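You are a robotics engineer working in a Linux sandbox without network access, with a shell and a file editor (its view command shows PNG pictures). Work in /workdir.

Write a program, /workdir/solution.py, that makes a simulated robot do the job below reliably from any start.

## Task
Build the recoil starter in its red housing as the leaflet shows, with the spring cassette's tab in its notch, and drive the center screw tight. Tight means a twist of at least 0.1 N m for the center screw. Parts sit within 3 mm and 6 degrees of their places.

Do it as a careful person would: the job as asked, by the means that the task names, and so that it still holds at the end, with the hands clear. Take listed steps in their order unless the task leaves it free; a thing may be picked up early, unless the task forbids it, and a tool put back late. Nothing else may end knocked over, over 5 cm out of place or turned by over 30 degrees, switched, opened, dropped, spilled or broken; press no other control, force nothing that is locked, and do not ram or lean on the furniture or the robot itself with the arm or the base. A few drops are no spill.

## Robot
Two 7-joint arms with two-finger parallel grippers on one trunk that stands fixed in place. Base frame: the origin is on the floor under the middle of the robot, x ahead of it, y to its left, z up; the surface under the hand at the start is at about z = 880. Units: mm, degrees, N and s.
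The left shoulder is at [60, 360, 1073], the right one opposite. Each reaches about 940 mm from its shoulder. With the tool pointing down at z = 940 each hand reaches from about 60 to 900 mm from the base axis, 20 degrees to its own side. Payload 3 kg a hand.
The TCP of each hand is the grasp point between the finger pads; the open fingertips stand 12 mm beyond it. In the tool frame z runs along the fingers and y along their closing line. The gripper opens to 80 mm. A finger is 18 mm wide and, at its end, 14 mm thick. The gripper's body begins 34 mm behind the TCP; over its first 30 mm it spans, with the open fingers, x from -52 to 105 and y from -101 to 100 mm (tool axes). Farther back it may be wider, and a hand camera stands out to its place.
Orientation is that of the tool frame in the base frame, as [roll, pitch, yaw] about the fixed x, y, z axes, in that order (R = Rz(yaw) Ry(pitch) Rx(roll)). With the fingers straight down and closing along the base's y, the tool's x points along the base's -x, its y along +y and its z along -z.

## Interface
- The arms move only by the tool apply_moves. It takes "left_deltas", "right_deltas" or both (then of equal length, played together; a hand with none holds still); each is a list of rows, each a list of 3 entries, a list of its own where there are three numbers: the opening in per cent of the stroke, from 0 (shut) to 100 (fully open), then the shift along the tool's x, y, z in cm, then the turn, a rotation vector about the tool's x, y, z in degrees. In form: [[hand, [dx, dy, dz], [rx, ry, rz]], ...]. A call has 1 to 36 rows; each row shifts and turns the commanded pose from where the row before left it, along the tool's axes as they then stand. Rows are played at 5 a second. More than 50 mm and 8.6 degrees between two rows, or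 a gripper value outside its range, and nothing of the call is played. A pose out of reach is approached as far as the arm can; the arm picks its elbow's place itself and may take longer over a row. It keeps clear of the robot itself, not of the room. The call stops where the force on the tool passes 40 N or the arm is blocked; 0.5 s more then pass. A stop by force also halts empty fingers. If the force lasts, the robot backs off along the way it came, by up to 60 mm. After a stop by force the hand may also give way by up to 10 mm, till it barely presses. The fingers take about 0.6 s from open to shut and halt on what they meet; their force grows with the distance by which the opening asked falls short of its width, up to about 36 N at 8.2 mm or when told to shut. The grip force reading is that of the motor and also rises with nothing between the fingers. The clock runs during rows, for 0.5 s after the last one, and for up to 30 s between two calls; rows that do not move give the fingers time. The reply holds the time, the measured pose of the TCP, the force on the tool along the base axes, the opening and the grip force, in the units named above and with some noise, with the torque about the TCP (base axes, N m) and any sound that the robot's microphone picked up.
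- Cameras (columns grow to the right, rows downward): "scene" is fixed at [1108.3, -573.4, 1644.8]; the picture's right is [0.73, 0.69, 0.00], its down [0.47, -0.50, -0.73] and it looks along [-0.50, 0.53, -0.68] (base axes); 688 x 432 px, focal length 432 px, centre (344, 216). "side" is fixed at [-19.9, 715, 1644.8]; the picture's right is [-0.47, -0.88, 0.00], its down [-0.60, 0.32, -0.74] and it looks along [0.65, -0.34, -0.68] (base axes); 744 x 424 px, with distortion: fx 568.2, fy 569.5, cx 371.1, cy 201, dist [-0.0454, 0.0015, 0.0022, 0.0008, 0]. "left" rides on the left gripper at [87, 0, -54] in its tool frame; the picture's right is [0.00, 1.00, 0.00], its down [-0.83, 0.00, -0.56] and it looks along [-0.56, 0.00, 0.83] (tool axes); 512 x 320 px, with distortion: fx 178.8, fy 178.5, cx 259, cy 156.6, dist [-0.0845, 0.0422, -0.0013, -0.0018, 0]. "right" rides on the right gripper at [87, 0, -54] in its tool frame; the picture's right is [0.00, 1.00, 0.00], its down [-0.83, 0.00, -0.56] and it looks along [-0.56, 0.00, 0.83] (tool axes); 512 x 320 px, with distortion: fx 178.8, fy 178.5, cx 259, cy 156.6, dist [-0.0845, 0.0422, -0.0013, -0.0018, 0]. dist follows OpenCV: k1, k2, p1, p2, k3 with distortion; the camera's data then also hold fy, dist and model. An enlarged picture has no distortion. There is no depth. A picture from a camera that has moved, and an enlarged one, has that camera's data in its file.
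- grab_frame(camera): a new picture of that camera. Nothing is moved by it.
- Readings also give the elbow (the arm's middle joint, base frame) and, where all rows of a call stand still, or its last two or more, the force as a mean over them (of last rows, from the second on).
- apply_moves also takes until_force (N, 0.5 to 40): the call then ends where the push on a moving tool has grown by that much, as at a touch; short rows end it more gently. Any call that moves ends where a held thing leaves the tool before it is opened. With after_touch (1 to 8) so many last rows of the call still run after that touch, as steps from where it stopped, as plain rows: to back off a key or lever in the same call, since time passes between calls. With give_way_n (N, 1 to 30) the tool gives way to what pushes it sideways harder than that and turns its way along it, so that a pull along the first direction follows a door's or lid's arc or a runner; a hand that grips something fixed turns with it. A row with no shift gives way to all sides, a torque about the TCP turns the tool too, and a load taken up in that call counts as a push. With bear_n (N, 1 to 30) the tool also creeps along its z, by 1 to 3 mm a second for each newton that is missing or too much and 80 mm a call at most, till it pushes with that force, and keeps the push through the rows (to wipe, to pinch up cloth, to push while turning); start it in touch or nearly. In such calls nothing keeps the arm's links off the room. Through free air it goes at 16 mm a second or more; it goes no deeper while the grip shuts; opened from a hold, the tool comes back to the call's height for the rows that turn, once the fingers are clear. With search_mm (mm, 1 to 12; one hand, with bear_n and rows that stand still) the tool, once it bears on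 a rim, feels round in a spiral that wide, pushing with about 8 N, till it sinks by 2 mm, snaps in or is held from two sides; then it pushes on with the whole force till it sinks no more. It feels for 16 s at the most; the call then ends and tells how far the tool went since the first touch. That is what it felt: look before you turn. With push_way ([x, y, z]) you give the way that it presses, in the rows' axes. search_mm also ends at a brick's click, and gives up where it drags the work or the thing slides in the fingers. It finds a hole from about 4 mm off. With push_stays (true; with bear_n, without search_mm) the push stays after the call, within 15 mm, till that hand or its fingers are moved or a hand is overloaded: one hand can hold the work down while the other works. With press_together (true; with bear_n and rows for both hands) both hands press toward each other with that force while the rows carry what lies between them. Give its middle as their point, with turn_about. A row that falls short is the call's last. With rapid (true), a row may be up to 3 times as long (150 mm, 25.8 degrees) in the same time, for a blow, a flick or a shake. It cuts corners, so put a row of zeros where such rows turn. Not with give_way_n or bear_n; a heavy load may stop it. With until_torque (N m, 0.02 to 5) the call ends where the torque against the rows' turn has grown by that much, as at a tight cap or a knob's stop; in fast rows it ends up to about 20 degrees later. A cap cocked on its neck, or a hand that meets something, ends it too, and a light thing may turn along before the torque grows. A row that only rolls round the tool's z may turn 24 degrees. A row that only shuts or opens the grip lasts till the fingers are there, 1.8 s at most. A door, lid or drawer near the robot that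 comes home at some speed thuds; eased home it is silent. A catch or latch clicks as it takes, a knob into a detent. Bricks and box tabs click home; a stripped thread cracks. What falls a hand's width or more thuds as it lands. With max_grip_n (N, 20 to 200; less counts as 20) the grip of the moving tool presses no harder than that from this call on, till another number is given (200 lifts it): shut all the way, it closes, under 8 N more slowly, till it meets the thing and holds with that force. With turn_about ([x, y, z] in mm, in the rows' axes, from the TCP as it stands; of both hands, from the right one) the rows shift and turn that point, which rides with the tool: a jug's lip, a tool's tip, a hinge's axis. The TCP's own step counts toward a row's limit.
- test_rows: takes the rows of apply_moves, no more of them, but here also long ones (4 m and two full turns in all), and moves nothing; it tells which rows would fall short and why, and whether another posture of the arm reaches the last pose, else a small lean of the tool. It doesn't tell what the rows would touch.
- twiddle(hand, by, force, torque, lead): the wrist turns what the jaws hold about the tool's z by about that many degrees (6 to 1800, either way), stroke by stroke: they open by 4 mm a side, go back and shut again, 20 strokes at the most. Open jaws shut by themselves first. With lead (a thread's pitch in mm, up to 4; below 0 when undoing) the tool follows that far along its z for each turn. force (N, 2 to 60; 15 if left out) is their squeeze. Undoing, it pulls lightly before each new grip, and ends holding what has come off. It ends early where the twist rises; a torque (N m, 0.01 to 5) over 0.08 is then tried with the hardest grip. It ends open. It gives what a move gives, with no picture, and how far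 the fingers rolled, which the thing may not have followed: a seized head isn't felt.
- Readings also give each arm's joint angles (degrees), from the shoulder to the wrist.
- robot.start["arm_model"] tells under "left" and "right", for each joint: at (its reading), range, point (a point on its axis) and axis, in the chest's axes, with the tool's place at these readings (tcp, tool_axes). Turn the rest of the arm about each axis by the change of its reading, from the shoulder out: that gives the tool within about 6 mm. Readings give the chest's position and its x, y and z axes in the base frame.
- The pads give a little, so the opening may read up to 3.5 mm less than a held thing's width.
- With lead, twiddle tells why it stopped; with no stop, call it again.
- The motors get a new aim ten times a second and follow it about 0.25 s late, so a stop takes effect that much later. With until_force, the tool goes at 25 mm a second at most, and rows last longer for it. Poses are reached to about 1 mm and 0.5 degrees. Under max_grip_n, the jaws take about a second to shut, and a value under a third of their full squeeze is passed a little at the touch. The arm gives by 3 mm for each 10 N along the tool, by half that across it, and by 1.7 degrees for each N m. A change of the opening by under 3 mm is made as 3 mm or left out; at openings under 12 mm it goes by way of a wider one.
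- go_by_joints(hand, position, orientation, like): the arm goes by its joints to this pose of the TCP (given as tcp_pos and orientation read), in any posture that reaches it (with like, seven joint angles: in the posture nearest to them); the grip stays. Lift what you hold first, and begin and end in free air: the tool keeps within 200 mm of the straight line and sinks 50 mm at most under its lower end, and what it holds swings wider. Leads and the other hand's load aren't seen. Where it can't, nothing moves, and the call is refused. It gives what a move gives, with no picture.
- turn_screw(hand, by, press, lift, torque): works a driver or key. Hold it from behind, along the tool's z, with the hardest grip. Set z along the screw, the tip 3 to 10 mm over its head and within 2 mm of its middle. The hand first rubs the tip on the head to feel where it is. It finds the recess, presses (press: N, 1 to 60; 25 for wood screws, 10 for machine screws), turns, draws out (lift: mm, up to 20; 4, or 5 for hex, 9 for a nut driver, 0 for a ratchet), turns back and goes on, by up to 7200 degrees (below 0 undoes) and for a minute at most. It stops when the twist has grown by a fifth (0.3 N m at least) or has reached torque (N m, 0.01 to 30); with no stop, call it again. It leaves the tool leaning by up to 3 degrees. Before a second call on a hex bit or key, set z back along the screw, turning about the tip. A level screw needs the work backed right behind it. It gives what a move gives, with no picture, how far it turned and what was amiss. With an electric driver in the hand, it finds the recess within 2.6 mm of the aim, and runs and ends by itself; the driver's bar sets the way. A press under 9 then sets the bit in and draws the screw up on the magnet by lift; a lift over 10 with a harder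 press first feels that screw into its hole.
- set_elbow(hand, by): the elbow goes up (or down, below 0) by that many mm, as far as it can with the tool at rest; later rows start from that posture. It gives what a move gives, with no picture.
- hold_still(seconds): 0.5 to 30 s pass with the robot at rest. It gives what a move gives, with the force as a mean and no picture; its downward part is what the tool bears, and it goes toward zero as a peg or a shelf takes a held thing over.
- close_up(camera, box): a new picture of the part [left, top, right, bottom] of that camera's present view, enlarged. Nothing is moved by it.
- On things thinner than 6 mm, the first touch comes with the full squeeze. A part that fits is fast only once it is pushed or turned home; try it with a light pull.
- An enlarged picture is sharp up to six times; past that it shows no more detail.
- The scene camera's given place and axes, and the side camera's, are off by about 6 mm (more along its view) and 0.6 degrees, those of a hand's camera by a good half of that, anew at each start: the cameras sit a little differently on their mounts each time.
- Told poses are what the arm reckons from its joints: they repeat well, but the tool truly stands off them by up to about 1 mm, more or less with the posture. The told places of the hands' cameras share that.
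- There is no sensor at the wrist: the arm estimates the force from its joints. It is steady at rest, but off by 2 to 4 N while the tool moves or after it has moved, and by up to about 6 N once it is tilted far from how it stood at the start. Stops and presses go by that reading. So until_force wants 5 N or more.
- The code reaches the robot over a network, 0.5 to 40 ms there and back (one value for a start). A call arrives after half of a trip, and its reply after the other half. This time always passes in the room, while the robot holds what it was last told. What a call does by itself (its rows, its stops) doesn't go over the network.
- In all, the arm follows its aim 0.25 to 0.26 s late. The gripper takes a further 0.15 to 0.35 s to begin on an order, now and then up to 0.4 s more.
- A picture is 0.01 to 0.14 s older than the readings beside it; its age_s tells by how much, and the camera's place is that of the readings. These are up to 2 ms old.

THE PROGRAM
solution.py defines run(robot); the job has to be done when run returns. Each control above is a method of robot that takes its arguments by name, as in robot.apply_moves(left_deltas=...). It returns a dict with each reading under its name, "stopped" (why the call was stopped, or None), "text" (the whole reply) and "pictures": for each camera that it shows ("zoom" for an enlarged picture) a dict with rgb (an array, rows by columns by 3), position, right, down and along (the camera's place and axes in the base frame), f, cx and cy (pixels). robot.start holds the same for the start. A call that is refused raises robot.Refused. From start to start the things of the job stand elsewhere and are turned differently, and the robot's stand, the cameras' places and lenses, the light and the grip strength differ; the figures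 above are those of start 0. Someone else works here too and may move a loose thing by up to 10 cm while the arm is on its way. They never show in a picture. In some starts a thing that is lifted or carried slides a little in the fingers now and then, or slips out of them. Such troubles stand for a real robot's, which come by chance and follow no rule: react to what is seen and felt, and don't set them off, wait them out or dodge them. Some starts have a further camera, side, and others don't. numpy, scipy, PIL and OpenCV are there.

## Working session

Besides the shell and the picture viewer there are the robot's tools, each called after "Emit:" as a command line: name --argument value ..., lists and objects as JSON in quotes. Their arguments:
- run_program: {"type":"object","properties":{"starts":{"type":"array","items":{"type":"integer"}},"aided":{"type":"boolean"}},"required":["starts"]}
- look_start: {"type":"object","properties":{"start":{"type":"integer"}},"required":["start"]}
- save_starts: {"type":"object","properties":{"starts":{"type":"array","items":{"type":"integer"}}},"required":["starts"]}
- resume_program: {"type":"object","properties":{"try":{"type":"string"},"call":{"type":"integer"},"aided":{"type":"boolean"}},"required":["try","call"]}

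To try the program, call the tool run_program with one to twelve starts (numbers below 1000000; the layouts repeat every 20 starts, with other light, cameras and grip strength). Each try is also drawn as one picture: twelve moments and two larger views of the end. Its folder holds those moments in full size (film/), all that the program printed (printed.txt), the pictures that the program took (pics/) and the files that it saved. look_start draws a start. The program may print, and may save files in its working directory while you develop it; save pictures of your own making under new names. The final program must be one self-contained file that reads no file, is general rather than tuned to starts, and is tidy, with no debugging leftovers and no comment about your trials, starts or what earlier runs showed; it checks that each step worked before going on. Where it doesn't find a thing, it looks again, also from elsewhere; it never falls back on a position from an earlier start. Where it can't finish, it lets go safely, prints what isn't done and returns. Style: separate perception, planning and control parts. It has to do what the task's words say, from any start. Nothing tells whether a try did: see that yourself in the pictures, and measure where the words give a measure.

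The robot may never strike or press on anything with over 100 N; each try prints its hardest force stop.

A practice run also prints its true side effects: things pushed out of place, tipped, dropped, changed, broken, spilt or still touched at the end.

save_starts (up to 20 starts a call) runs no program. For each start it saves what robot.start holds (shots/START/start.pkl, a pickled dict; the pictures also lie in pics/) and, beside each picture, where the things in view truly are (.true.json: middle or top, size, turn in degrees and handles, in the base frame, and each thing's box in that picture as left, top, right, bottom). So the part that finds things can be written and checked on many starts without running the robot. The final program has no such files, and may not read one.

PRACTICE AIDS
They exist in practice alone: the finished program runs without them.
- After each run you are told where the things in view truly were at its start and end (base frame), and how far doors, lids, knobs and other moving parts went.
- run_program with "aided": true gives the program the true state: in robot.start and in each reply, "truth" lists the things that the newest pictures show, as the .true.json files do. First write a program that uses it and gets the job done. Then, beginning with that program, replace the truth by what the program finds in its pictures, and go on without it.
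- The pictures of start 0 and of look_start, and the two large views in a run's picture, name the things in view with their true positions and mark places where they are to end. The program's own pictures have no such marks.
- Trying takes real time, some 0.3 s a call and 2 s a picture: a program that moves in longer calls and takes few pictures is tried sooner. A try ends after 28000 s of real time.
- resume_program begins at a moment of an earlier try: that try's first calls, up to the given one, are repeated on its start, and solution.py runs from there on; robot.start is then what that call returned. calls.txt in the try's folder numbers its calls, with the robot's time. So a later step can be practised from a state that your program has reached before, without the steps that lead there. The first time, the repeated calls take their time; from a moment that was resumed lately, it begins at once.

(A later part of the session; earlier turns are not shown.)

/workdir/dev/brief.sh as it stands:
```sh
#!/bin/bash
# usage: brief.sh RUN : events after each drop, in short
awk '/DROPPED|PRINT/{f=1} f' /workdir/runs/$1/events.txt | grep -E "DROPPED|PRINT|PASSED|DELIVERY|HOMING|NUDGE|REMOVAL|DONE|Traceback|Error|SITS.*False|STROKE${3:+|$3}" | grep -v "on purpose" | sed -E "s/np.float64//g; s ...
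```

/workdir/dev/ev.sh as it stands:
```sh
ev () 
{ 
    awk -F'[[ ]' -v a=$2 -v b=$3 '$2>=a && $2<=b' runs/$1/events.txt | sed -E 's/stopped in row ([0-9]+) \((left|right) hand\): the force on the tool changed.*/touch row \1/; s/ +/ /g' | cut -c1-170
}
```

Emit:
run_program --starts '[118,119,120,121,122,123]' --aided true

```text
start 118: the program ran to its end; ended at 2485 s after 1524 calls; force stops 0; side effects: none; picture: runs/051_start118/film.png
truly, at the start (base frame, mm): spring cassette middle [785.0, 268.0, 894.0], turned -35.0 degrees; rope reel middle [768.0, 162.0, 902.0], turned -70.0 degrees; starter pawl middle [772.0, -172.0, 902.0], turned -90.0 degrees; starter pawl middle [772.0, -220.0, 902.0], turned -90.0 degrees; friction collar middle [838.0, -210.0, 894.0], turned -90.0 degrees; friction plate middle [840.0, -300.0, 894.0], turned -90.0 degrees; cross screwdriver middle [694.0, -248.0, 904.0], turned -90.0 degrees; starter housing middle [777.0, -1.0, 915.0], turned -90.0 degrees; starter leaflet middle [672.0, 592.0, 1013.0], turned -56.0 degrees
truly, at the end (base frame, mm): spring cassette middle [763.0, -20.0, 899.0], turned -90.0 degrees; rope reel middle [768.0, -20.0, 917.0], turned -89.0 degrees; starter pawl middle [765.0, 0.0, 927.0], turned 90.0 degrees; starter pawl middle [770.0, -38.0, 927.0], turned -91.0 degrees; friction collar middle [768.0, -19.0, 932.0], turned -85.0 degrees; friction plate middle [768.0, -20.0, 943.0], turned -76.0 degrees; cross screwdriver middle [695.0, -242.0, 904.0], turned -90.0 degrees; starter leaflet middle [672.0, 592.0, 1013.0], turned -56.0 degrees; maple block middle [770.0, -590.0, 915.0], turned 100.0 degrees; starter job board middle [768.0, -20.0, 903.0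], turned -90.0 degrees; starter housing middle [777.0, -1.0, 915.0], turned -90.0 degrees
truly, parts that move: measuring drawer slides from 0 (shut) to 352 (open) mm: 0 at the start, 0 to 0 on the way, 0 at the end; spanners drawer slides from 0 (shut) to 352 (open) mm: 0 at the start, 0 to 0 on the way, 0 at the end; tire inflator pressure dial turns from 0 (shut) to 120 (open) degrees: 0 at the start, 0 to 0 on the way, 0 at the end; tire inflator start button slides from 0 (shut) to 4 (open) mm: -0 at the start, -0 to -0 on the way, -0 at the end; locks drawer slides from 0 (shut) to 352 (open) mm: 0 at the start, 0 to 0 on the way, 0 at the end
[125 201s] Trying again: the spring cassette slipped out of the fingers.
[536 811s] Trying again: the pawl slipped out of the fingers.
[601 917s] Trying again: the fingers did not get a hold on the pawl.
[754 1135s] Trying again: the friction plate slipped out of the fingers.
[1191 1763s] Trying again: the center screw slipped out of the fingers.
[1523 2482s] built

start 119: the program ran to its end; ended at 1476 s after 996 calls; force stops 0; side effects: none; picture: runs/051_start119/film.png
truly, at the start (base frame, mm): spring cassette middle [785.0, 268.0, 894.0], turned -35.0 degrees; rope reel middle [768.0, 162.0, 902.0], turned -70.0 degrees; starter pawl middle [772.0, -172.0, 902.0], turned -90.0 degrees; starter pawl middle [772.0, -220.0, 902.0], turned -90.0 degrees; friction collar middle [838.0, -210.0, 894.0], turned -90.0 degrees; friction plate middle [840.0, -300.0, 894.0], turned -90.0 degrees; cross screwdriver middle [694.0, -248.0, 904.0], turned -90.0 degrees; starter housing middle [777.0, -1.0, 915.0], turned -90.0 degrees; starter job board middle [768.0, -20.0, 903.0], turned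 -90.0 degrees
truly, at the end (base frame, mm): spring cassette middle [763.0, -20.0, 899.0], turned -90.0 degrees; rope reel middle [769.0, -20.0, 917.0], turned -91.0 degrees; starter pawl middle [766.0, -1.0, 927.0], turned 91.0 degrees; starter pawl middle [771.0, -39.0, 927.0], turned -91.0 degrees; friction collar middle [768.0, -20.0, 932.0], turned 36.0 degrees; friction plate middle [782.0, -77.0, 927.0], turned -98.0 degrees; center screw middle [770.0, -132.0, 893.0], turned -138.0 degrees; cross screwdriver middle [694.0, -248.0, 904.0], turned -90.0 degrees; starter leaflet middle [712.0, 639.0, 1013.0], turned -66.0 degrees; maple block middle [770.0, -590.0, 915.0], turned 100.0 degrees; starter job board middle [768.0, -20.0, 903.0], turned -90.0 degrees; starter housing middle [777.0, -1.0, 915.0], turned -90.0 degrees
truly, parts that move: measuring drawer slides from 0 (shut) to 352 (open) mm: 0 at the start, 0 to 0 on the way, 0 at the end; spanners drawer slides from 0 (shut) to 352 (open) mm: 0 at the start, 0 to 0 on the way, 0 at the end; tire inflator pressure dial turns from 0 (shut) to 120 (open) degrees: 0 at the start, 0 to 0 on the way, 0 at the end; tire inflator start button slides from 0 (shut) to 4 (open) mm: -0 at the start, -0 to -0 on the way, -0 at the end; locks drawer slides from 0 (shut) to 352 (open) mm: 0 at the start, 0 to 0 on the way, 0 at the end; bronze bushing slides from 0 (shut) to 17 (open) mm: 0 at the start, 0 to 0 on the way, 0 at the end
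[354 488s] Trying again: the pawl is no longer where it was.
[550 812s] Trying again: the pawl slipped out of the fingers.
[989 1467s] Trying again: the friction plate slipped out of the fingers.
Traceback (most recent call last):
  File "solution.py", line 2414, in run
    try: _run(robot)
         ~~~~^^^^^^^
  File "solution.py", line 2468, in _run
    b.persist(step)
    ~~~~~~~~~^^^^^^
  File "solution.py", line 2028, in persist
    return step()
  File "solution.py", line 2257, in assemble
    for item in self.bench.exposed:
                ^^^^^^^^^^^^^^^^^^
  File "solution.py", line 1072, in exposed
    covered = [self.cassette] * self.reel.seated + [self.collar, *self.pawls] * self.plate.seated
              ~~~~~~~~~~~~~~~~^~~~~~~~~~~~~~~~~~
TypeError: can't multiply sequence by non-int of type 'numpy.bool'

start 120: the program ran to its end; ended at 3937 s after 2370 calls; force stops 0; side effects: none; picture: runs/051_start120/film.png
truly, at the start (base frame, mm): spring cassette middle [785.0, 268.0, 894.0], turned -35.0 degrees; rope reel middle [768.0, 162.0, 902.0], turned -70.0 degrees; starter pawl middle [772.0, -172.0, 902.0], turned -90.0 degrees; starter pawl middle [772.0, -220.0, 902.0], turned -90.0 degrees; friction collar middle [838.0, -210.0, 894.0], turned -90.0 degrees; friction plate middle [840.0, -300.0, 894.0], turned -90.0 degrees; center screw middle [768.0, -270.0, 902.0], turned -90.0 degrees; cross screwdriver middle [694.0, -248.0, 904.0], turned -90.0 degrees; starter housing middle [777.0, -1.0, 915.0], turned -90.0 degrees; starter job board middle [768.0, -20.0, 903.0], turned -90.0 degrees
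truly, at the end (base frame, mm): spring cassette middle [765.0, -20.0, 899.0], turned -89.0 degrees; rope reel middle [769.0, -20.0, 917.0], turned -91.0 degrees; starter pawl middle [767.0, -2.0, 927.0], turned 89.0 degrees; starter pawl middle [770.0, -39.0, 927.0], turned -91.0 degrees; friction collar middle [769.0, -20.0, 932.0], turned -38.0 degrees; friction plate middle [769.0, -20.0, 943.0], turned -92.0 degrees; center screw middle [769.0, -20.0, 943.0], turned -109.0 degrees; cross screwdriver middle [693.0, -247.0, 904.0], turned -93.0 degrees; starter leaflet middle [651.0, 642.0, 1013.0], turned -66.0 degrees; maple block middle [770.0, -590.0, 915.0], turned 100.0 degrees; starter job board middle [769.0, -20.0, 903.0], turned -90.0 degrees; starter housing middle [778.0, -1.0, 915.0], turned -90.0 degrees
truly, parts that move: measuring drawer slides from 0 (shut) to 352 (open) mm: 0 at the start, 0 to 0 on the way, 0 at the end; spanners drawer slides from 0 (shut) to 352 (open) mm: 0 at the start, 0 to 0 on the way, 0 at the end; tire inflator pressure dial turns from 0 (shut) to 120 (open) degrees: 0 at the start, 0 to 0 on the way, 0 at the end; tire inflator start button slides from 0 (shut) to 4 (open) mm: -0 at the start, -0 to -0 on the way, -0 at the end; locks drawer slides from 0 (shut) to 352 (open) mm: 0 at the start, 0 to 0 on the way, 0 at the end
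[87 124s] Trying again: the fingers did not get a hold on the spring cassette.
[1450 2234s] Trying again: the center screw is nowhere to be seen.
[1753 2767s] Trying again: the fingers did not get a hold on the center screw.
[2369 3933s] built

start 121: the program ran to its end; ended at 2611 s after 1226 calls; force stops 0; side effects: none; picture: runs/051_start121/film.png
truly, at the start (base frame, mm): spring cassette middle [785.0, 268.0, 894.0], turned -35.0 degrees; rope reel middle [768.0, 162.0, 902.0], turned -70.0 degrees; starter pawl middle [772.0, -172.0, 902.0], turned -90.0 degrees; starter pawl middle [772.0, -220.0, 902.0], turned -90.0 degrees; friction collar middle [838.0, -210.0, 894.0], turned -90.0 degrees; friction plate middle [840.0, -300.0, 894.0], turned -90.0 degrees; center screw middle [768.0, -270.0, 902.0], turned -90.0 degrees; starter housing middle [777.0, -1.0, 915.0], turned -90.0 degrees; starter job board middle [768.0, -20.0, 903.0], turned -90.0 degrees; cross screwdriver middle [694.0, -248.0, 904.0], turned -90.0 degrees; starter leaflet middle [717.0, 588.0, 1013.0], turned -71.0 degrees; tire inflator pressure dial middle [922.0, 5.0, 940.0], turned to 0.0 degrees (shut 0.0, open 120.0)
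truly, at the end (base frame, mm): spring cassette middle [762.0, -19.0, 899.0], turned -90.0 degrees; rope reel middle [768.0, 162.0, 902.0], turned 110.0 degrees; starter pawl middle [821.0, 2.0, 898.0], turned -62.0 degrees; starter pawl middle [772.0, -220.0, 902.0], turned -90.0 degrees; friction collar middle [839.0, -210.0, 894.0], turned 85.0 degrees; friction plate middle [840.0, -300.0, 894.0], turned -90.0 degrees; center screw middle [768.0, -270.0, 902.0], turned -90.0 degrees; cross screwdriver middle [694.0, -248.0, 904.0], turned -90.0 degrees; starter leaflet middle [717.0, 588.0, 1013.0], turned -71.0 degrees; maple block middle [770.0, -590.0, 915.0], turned 100.0 degrees; starter job board middle [768.0, -20.0, 903.0], turned -90.0 degrees; starter housing middle [776.0, -1.0, 915.0], turned -90.0 degrees
truly, parts that move: tire inflator pressure dial turns from 0 (shut) to 120 (open) degrees: 0 at the start, 0 to 0 on the way, 0 at the end; measuring drawer slides from 0 (shut) to 352 (open) mm: 0 at the start, 0 to 0 on the way, 0 at the end; spanners drawer slides from 0 (shut) to 352 (open) mm: 0 at the start, 0 to 0 on the way, 0 at the end; tire inflator start button slides from 0 (shut) to 4 (open) mm: -0 at the start, -0 to -0 on the way, -0 at the end; locks drawer slides from 0 (shut) to 352 (open) mm: 0 at the start, 0 to 0 on the way, 0 at the end
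[269 609s] Trying again: the spring cassette is nowhere to be seen.
[627 1593s] Trying again: the spring cassette is nowhere to be seen.
[922 2035s] Trying again: the right hand was stopped on its way.
[931 2042s] Trying again: the right hand was stopped on its way.
[946 2055s] Trying again: the right hand was stopped on its way.
[957 2064s] Trying again: the right hand was stopped on its way.
[1054 2265s] Trying again: the pawl is nowhere to be seen.
[1171 2464s] Trying again: the pawl cannot be taken as it lies.
[1189 2507s] Trying again: the pawl cannot be taken as it lies.
[1207 2547s] Trying again: the pawl cannot be taken as it lies.
[1225 2591s] STOPPED too much went wrong, and now the pawl cannot be taken as it lies

start 122: the program ran to its end; ended at 1817 s after 1156 calls; force stops 0; side effects: none; picture: runs/051_start122/film.png
truly, at the start (base frame, mm): spring cassette middle [785.0, 268.0, 894.0], turned -35.0 degrees; rope reel middle [768.0, 162.0, 902.0], turned -70.0 degrees; starter pawl middle [772.0, -172.0, 902.0], turned -90.0 degrees; starter pawl middle [772.0, -220.0, 902.0], turned -90.0 degrees; friction collar middle [838.0, -210.0, 894.0], turned -90.0 degrees; friction plate middle [840.0, -300.0, 894.0], turned -90.0 degrees; center screw middle [768.0, -270.0, 902.0], turned -90.0 degrees; cross screwdriver middle [694.0, -248.0, 904.0], turned -90.0 degrees; starter housing middle [777.0, -1.0, 915.0], turned -90.0 degrees; starter job board middle [768.0, -20.0, 903.0], turned -90.0 degrees; tire inflator pressure dial middle [922.0, 5.0, 940.0], turned to 0.0 degrees (shut 0.0, open 120.0)
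truly, at the end (base frame, mm): spring cassette middle [764.0, -20.0, 899.0], turned -91.0 degrees; rope reel middle [768.0, -20.0, 917.0], turned 89.0 degrees; starter pawl middle [766.0, -1.0, 927.0], turned 90.0 degrees; starter pawl middle [770.0, -39.0, 927.0], turned -90.0 degrees; friction collar middle [768.0, -20.0, 932.0], turned 167.0 degrees; friction plate middle [768.0, -20.0, 943.0], turned -76.0 degrees; cross screwdriver middle [696.0, -243.0, 905.0], turned -88.0 degrees; starter leaflet middle [719.0, 631.0, 1013.0], turned -70.0 degrees; maple block middle [770.0, -590.0, 915.0], turned 100.0 degrees; starter job board middle [768.0, -20.0, 903.0], turned -90.0 degrees; starter housing middle [777.0, -1.0, 915.0], turned -90.0 degrees
truly, parts that move: tire inflator pressure dial turns from 0 (shut) to 120 (open) degrees: 0 at the start, 0 to 0 on the way, 0 at the end; measuring drawer slides from 0 (shut) to 352 (open) mm: 0 at the start, 0 to 0 on the way, 0 at the end; spanners drawer slides from 0 (shut) to 352 (open) mm: 0 at the start, 0 to 0 on the way, 0 at the end; tire inflator start button slides from 0 (shut) to 4 (open) mm: -0 at the start, -0 to -0 on the way, -0 at the end; locks drawer slides from 0 (shut) to 352 (open) mm: 0 at the start, 0 to 0 on the way, 0 at the end
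[287 417s] Trying again: the friction collar has fallen in beside the reel.
[1155 1813s] built

start 123: the program ran to its end; ended at 1707 s after 1142 calls; force stops 0; side effects: none; picture: runs/051_start123/film.png
truly, at the start (base frame, mm): spring cassette middle [785.0, 268.0, 894.0], turned -35.0 degrees; rope reel middle [768.0, 162.0, 902.0], turned -70.0 degrees; starter pawl middle [772.0, -172.0, 902.0], turned -90.0 degrees; starter pawl middle [772.0, -220.0, 902.0], turned -90.0 degrees; friction collar middle [838.0, -210.0, 894.0], turned -90.0 degrees; friction plate middle [840.0, -300.0, 894.0], turned -90.0 degrees; cross screwdriver middle [694.0, -248.0, 904.0], turned -90.0 degrees; starter housing middle [777.0, -1.0, 915.0], turned -90.0 degrees; starter job board middle [768.0, -20.0, 903.0], turned -90.0 degrees; maple block middle [770.0, -590.0, 915.0], turned 100.0 degrees; tire inflator pressure dial middle [922.0, 5.0, 940.0], turned to 0.0 degrees (shut 0.0, open 120.0)
truly, at the end (base frame, mm): spring cassette middle [763.0, -20.0, 899.0], turned -91.0 degrees; rope reel middle [768.0, -20.0, 917.0], turned -89.0 degrees; starter pawl middle [765.0, 0.0, 927.0], turned 89.0 degrees; starter pawl middle [770.0, -39.0, 927.0], turned -91.0 degrees; friction collar middle [768.0, -20.0, 932.0], turned 24.0 degrees; friction plate middle [768.0, -20.0, 943.0], turned -100.0 degrees; cross screwdriver middle [693.0, -248.0, 897.0], turned -91.0 degrees; starter leaflet middle [637.0, 622.0, 1013.0], turned -59.0 degrees; maple block middle [770.0, -590.0, 915.0], turned 100.0 degrees; starter job board middle [768.0, -20.0, 903.0], turned -90.0 degrees; starter housing middle [777.0, -1.0, 915.0], turned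 -90.0 degrees
truly, parts that move: tire inflator pressure dial turns from 0 (shut) to 120 (open) degrees: 0 at the start, 0 to 0 on the way, 0 at the end; measuring drawer slides from 0 (shut) to 352 (open) mm: 0 at the start, 0 to 0 on the way, 0 at the end; spanners drawer slides from 0 (shut) to 352 (open) mm: 0 at the start, 0 to 0 on the way, 0 at the end; tire inflator start button slides from 0 (shut) to 4 (open) mm: -0 at the start, -0 to -0 on the way, -0 at the end; locks drawer slides from 0 (shut) to 352 (open) mm: 0 at the start, 0 to 0 on the way, 0 at the end; bronze bushing slides from 0 (shut) to 17 (open) mm: 0 at the start, 0 to 0 on the way, 0 at the end
[134 218s] Trying again: the spring cassette slipped out of the fingers.
[447 661s] Trying again: the pawl slipped out of the fingers.
[492 728s] Trying again: the pawl slipped out of the fingers.
[1141 1703s] built
```

```bash
cd /workdir; grep -n "\] \* \|seated = " dev/src/[cde]*.py | cut -c1-190; dev/brief.sh 051_start121 130 | head -44; . dev/ev.sh; ev 051_start121 905 958 | grep -v "settled\|align" | cut -c1-200 | head -20
```

```text
dev/src/c_vision.py:100:        across = pixels[:, None] + steps[:, None] * normals[:, None] - 0.5
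dev/src/c_vision.py:101:        along = normals[:, None, ::-1] * [1, -1]
dev/src/c_vision.py:121:    agreement = np.maximum(edge[..., 0] * (dv * dv - du * du) - edge[..., 1] * 2 * du * dv, -0.1)
dev/src/c_vision.py:144:        blur = max(spread[0] * step * 0.8, 0.35)
dev/src/c_vision.py:163:    return points[keep], unit(view.pixels(world + 0.1 * tangents) - view.pixels(world))[keep, ::-1] * [1, -1]
dev/src/c_vision.py:208:    frames = pose(lattice(*[np.arange(-12, 13)] * 3)) @ FINGER_AXES
dev/src/c_vision.py:272:        on_twin = any(length(view.pixels(twin) - pixel) < 0.7 * part.mark[2] * view.scale(twin) for twin in twins)
dev/src/c_vision.py:346:    points = mark + lattice(*[np.arange(-20, 21, 2.5)] * 3)
dev/src/c_vision.py:357:    for shape, frames, tilt in postures(part, tidy) + [(part.shape, shifted(frame, -mark)[None], 12)] * (not tidy):
dev/src/c_vision.py:386:    return climb(RIM, pose(lattice(*[np.arange(-120, 121, 6)] * 2, (0,))) @ frame, [view], (5, 5, 0, 0, 0, 6), red)[0]
dev/src/d_plan.py:119:        covered = [self.cassette] * self.reel.seated + [self.collar, *self.pawls] * self.plate.seated
dev/src/d_plan.py:215:        own_side = origin(tools)[..., 1] * self.side > -CROSSING
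dev/src/d_plan.py:254:    return unit(UP - closing[..., 2:] * closing)
dev/src/d_plan.py:312:    leans = pose(turn=[lean for lean in lattice(*[range(-45, 46, 15)] * 2, (0,)) if length(lean) < 48])
dev/src/d_plan.py:418:        return bool(np.min(placed(tool, PALM_POINTS)[:, 1] * self.reach[side].side) < -200)
dev/src/d_plan.py:560:        things, pitfalls = self.obstacles(item), [(REEL_GAP, self.bench.housing.pose)] * self.bench.reel.seated
dev/src/e_control.py:156:            self.play([self.row()] * 3, **options)
dev/src/e_control.py:196:        centre = [self.lens['cx'], self.lens['cy']] + self.lens['f'] * flat * (1 + k1 * flat @ flat + k2 * (flat @ flat) ** 2)
dev/src/e_control.py:198:        half = size / 2 * np.clip(2 * radius * self.lens['f'] * np.hypot(1, flat[1]) / max(local[2], 20) / size[1], 1 / 6, 1)
dev/src/e_control.py:218:            openings += [self.opening] * len(sides)
dev/src/e_control.py:403:        item.seated = True
dev/src/e_control.py:405:            item.seated = self.inspect(item) and item.sits()
dev/src/e_control.py:407:            item.seated = False
dev/src/e_control.py:730:            self.bench.screw.seated = self.scout.inspect(self.bench.screw)
dev/src/e_control.py:763:            rows = [arm.row(turn=np.multiply(down, angle / 4))] * 4 + [arm.row()] * 2
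79 DROPPED cassette [([763.0, -4.0, 922.0], -22.0, 90)]
269 PRINT the cassette is nowhere to be seen.
439 SITS cassette False 
627 PRINT the cassette is nowhere to be seen.
661 SITS cassette False 
666 DELIVERY cassette (right, 56, cost, 30.8, (-71.0), ONWARD, (left, 56, cost, 0.0, (29.0))) 1.3s
693 PASSED left 55.1
716 DONE fit the cassette
727 DELIVERY reel (left, 57.8, cost, 3.2, (13.0)) 1.6s
742 DROPPED reel [([766.0, 102.0, 924.0], -75.0, 24)]
762 SITS reel False 
766 DELIVERY reel (left, 57.8, cost, 7.2, (29.0)) 0.9s
799 DONE fit the reel
809 DELIVERY collar (right, 22.9, cost, 2.7, (-64.0)) 1.4s
823 DROPPED collar [([788.0, -72.0, 923.0], -45.0, 0)]
841 SITS collar False 
845 DELIVERY collar (right, 22.9, cost, 7.7, (56.0)) 0.9s
876 DONE fit the collar
892 DELIVERY pawl (right, 30, cost, 7.0, (-53.0)) 1.0s
910 DROPPED pawl [([825.0, 10.0, 902.0], 27.0, 180), ([772.0, -220.0, 902.0], -90.0, 0)]
922 PRINT the right hand was stopped on its way.
931 PRINT the right hand was stopped on its way.
946 PRINT the right hand was stopped on its way.
957 PRINT the right hand was stopped on its way.
1054 PRINT the pawl is nowhere to be seen.
1079 HOMING collar (right, 22.9, cost, 2.9, (11.0)) 1.0s
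1110 HOMING reel (left, 57.8, cost, 5.5, (-144.0)) 0.9s
1137 REMOVAL pawl None 3.5s
1137 NUDGE pawl (left, 0, cost, 76.8, (42.0)) 9.7s
1171 REMOVAL pawl None 3.5s
1171 NUDGE pawl None 10.7s
1171 PRINT the pawl cannot be taken as it lies.
1189 REMOVAL pawl None 3.1s
1189 NUDGE pawl None 9.3s
1189 PRINT the pawl cannot be taken as it lies.
1207 REMOVAL pawl None 3.5s
1207 NUDGE pawl None 11.3s
1207 PRINT the pawl cannot be taken as it lies.
1225 REMOVAL pawl None 3.5s
1225 NUDGE pawl None 10.8s
1225 PRINT STOPPED too much went wrong, and now the pawl cannot be taken as it lies
[905 2013s] TAKEN pawl right [ 29. 44. -20. 77. 15. 62. 107.] tilt 0.0
[910 2024s] DROPPED pawl [([825.0, 10.0, 902.0], 27.0, 180), ([772.0, -220.0, 902.0], -90.0, 0)]
[910 2024s] PRINT Trying again: (dropped on purpose).
[912 2026s] ! apply_moves ['right hand out of reach, approached as far as the arm can: row 2 (row 2: joint 4 at its end (1 is at the shoulder); short by 11.0 ']
[913 2027s] ! apply_moves ['right hand out of reach, approached as far as the arm can: row 1 (row 1: joint 4 at its end (1 is at the shoulder); short by 7.0 m']
[916 2030s] ! apply_moves ['right hand out of reach, approached as far as the arm can: row 2 (row 2: joint 4 at its end (1 is at the shoulder); short by 24.0 ']
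[917 2030s] ! apply_moves ['right hand out of reach, approached as far as the arm can: row 1 (row 1: joint 4 at its end (1 is at the shoulder); short by 7.0 m']
[918 2031s] ! apply_moves ['right hand out of reach, approached as far as the arm can: row 1 (row 1: joint 4 at its end (1 is at the shoulder); short by 25.0 ']
[919 2032s] ! apply_moves ['right hand out of reach, approached as far as the arm can: row 1 (row 1: joint 4 at its end (1 is at the shoulder); short by 7.0 m']
[920 2032s] ! apply_moves ['right hand out of reach, approached as far as the arm can: row 1 (row 1: joint 4 at its end (1 is at the shoulder); short by 21.0 ']
[921 2033s] ! apply_moves ['right hand out of reach, approached as far as the arm can: row 1 (row 1: joint 4 at its end (1 is at the shoulder); short by 7.0 m']
[922 2035s] PRINT Trying again: the right hand was stopped on its way.
[925 2037s] ! apply_moves ['right hand out of reach, approached as far as the arm can: row 2 (row 2: joint 4 at its end (1 is at the shoulder); short by 21.0 ']
[926 2038s] ! apply_moves ['right hand out of reach, approached as far as the arm can: row 1 (row 1: joint 4 at its end (1 is at the shoulder); short by 7.0 m']
[927 2038s] ! apply_moves ['right hand out of reach, approached as far as the arm can: row 1 (row 1: joint 4 at its end (1 is at the shoulder); short by 24.0 ']
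[928 2039s] ! apply_moves ['right hand out of reach, approached as far as the arm can: row 1 (row 1: joint 4 at its end (1 is at the shoulder); short by 7.0 m']
[929 2040s] ! apply_moves ['right hand out of reach, approached as far as the arm can: row 1 (row 1: joint 4 at its end (1 is at the shoulder); short by 21.0 ']
[930 2040s] ! apply_moves ['right hand out of reach, approached as far as the arm can: row 1 (row 1: joint 4 at its end (1 is at the shoulder); short by 7.0 m']
[931 2042s] PRINT Trying again: the right hand was stopped on its way.
[934 2045s] ! apply_moves ['right hand out of reach, approached as far as the arm can: row 2 (row 2: joint 4 at its end (1 is at the shoulder); short by 21.0 ']
```

```bash
cd /workdir; wc -l dev/src/*.py; cat dev/build.sh; cat dev/edit.py; ls runs | tail -20
```

```text
   277 dev/src/a_geometry.py
   283 dev/src/b_models.py
   393 dev/src/c_vision.py
   602 dev/src/d_plan.py
   800 dev/src/e_control.py
  2355 total
#!/bin/bash
# usage: build.sh [hook files...]
cd /workdir; cat dev/src/[a-z]_*.py "$@" > solution.py; python -c "import ast;ast.parse(open('solution.py').read())" && wc -l solution.py
import glob
def sub(letter, old, new, count=1):
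    p=glob.glob(f'/workdir/dev/src/{letter}_*.py')[0]; s=open(p).read()
    assert s.count(old)>=1, ('missing', old[:70])
    assert count==0 or s.count(old)==count, ('ambiguous', s.count(old), old[:70])
    open(p,'w').write(s.replace(old,new))
def between(letter, start, end, new):
    p=glob.glob(f'/workdir/dev/src/{letter}_*.py')[0]; s=open(p).read()
    assert s.count(start)==1, ('start', s.count(start), start)
    i=s.index(start); j=s.index(end,i+len(start)) if end else len(s)
    open(p,'w').write(s[:i]+new+s[j:])
048_start47
048_start48
048_start49
048_start50
048_start51
048_start52
048_start53
048_start54
048_start55
048_start56
049_start45
049_start52
050_start45
050_start52
051_start118
051_start119
051_start120
051_start121
051_start122
051_start123
```

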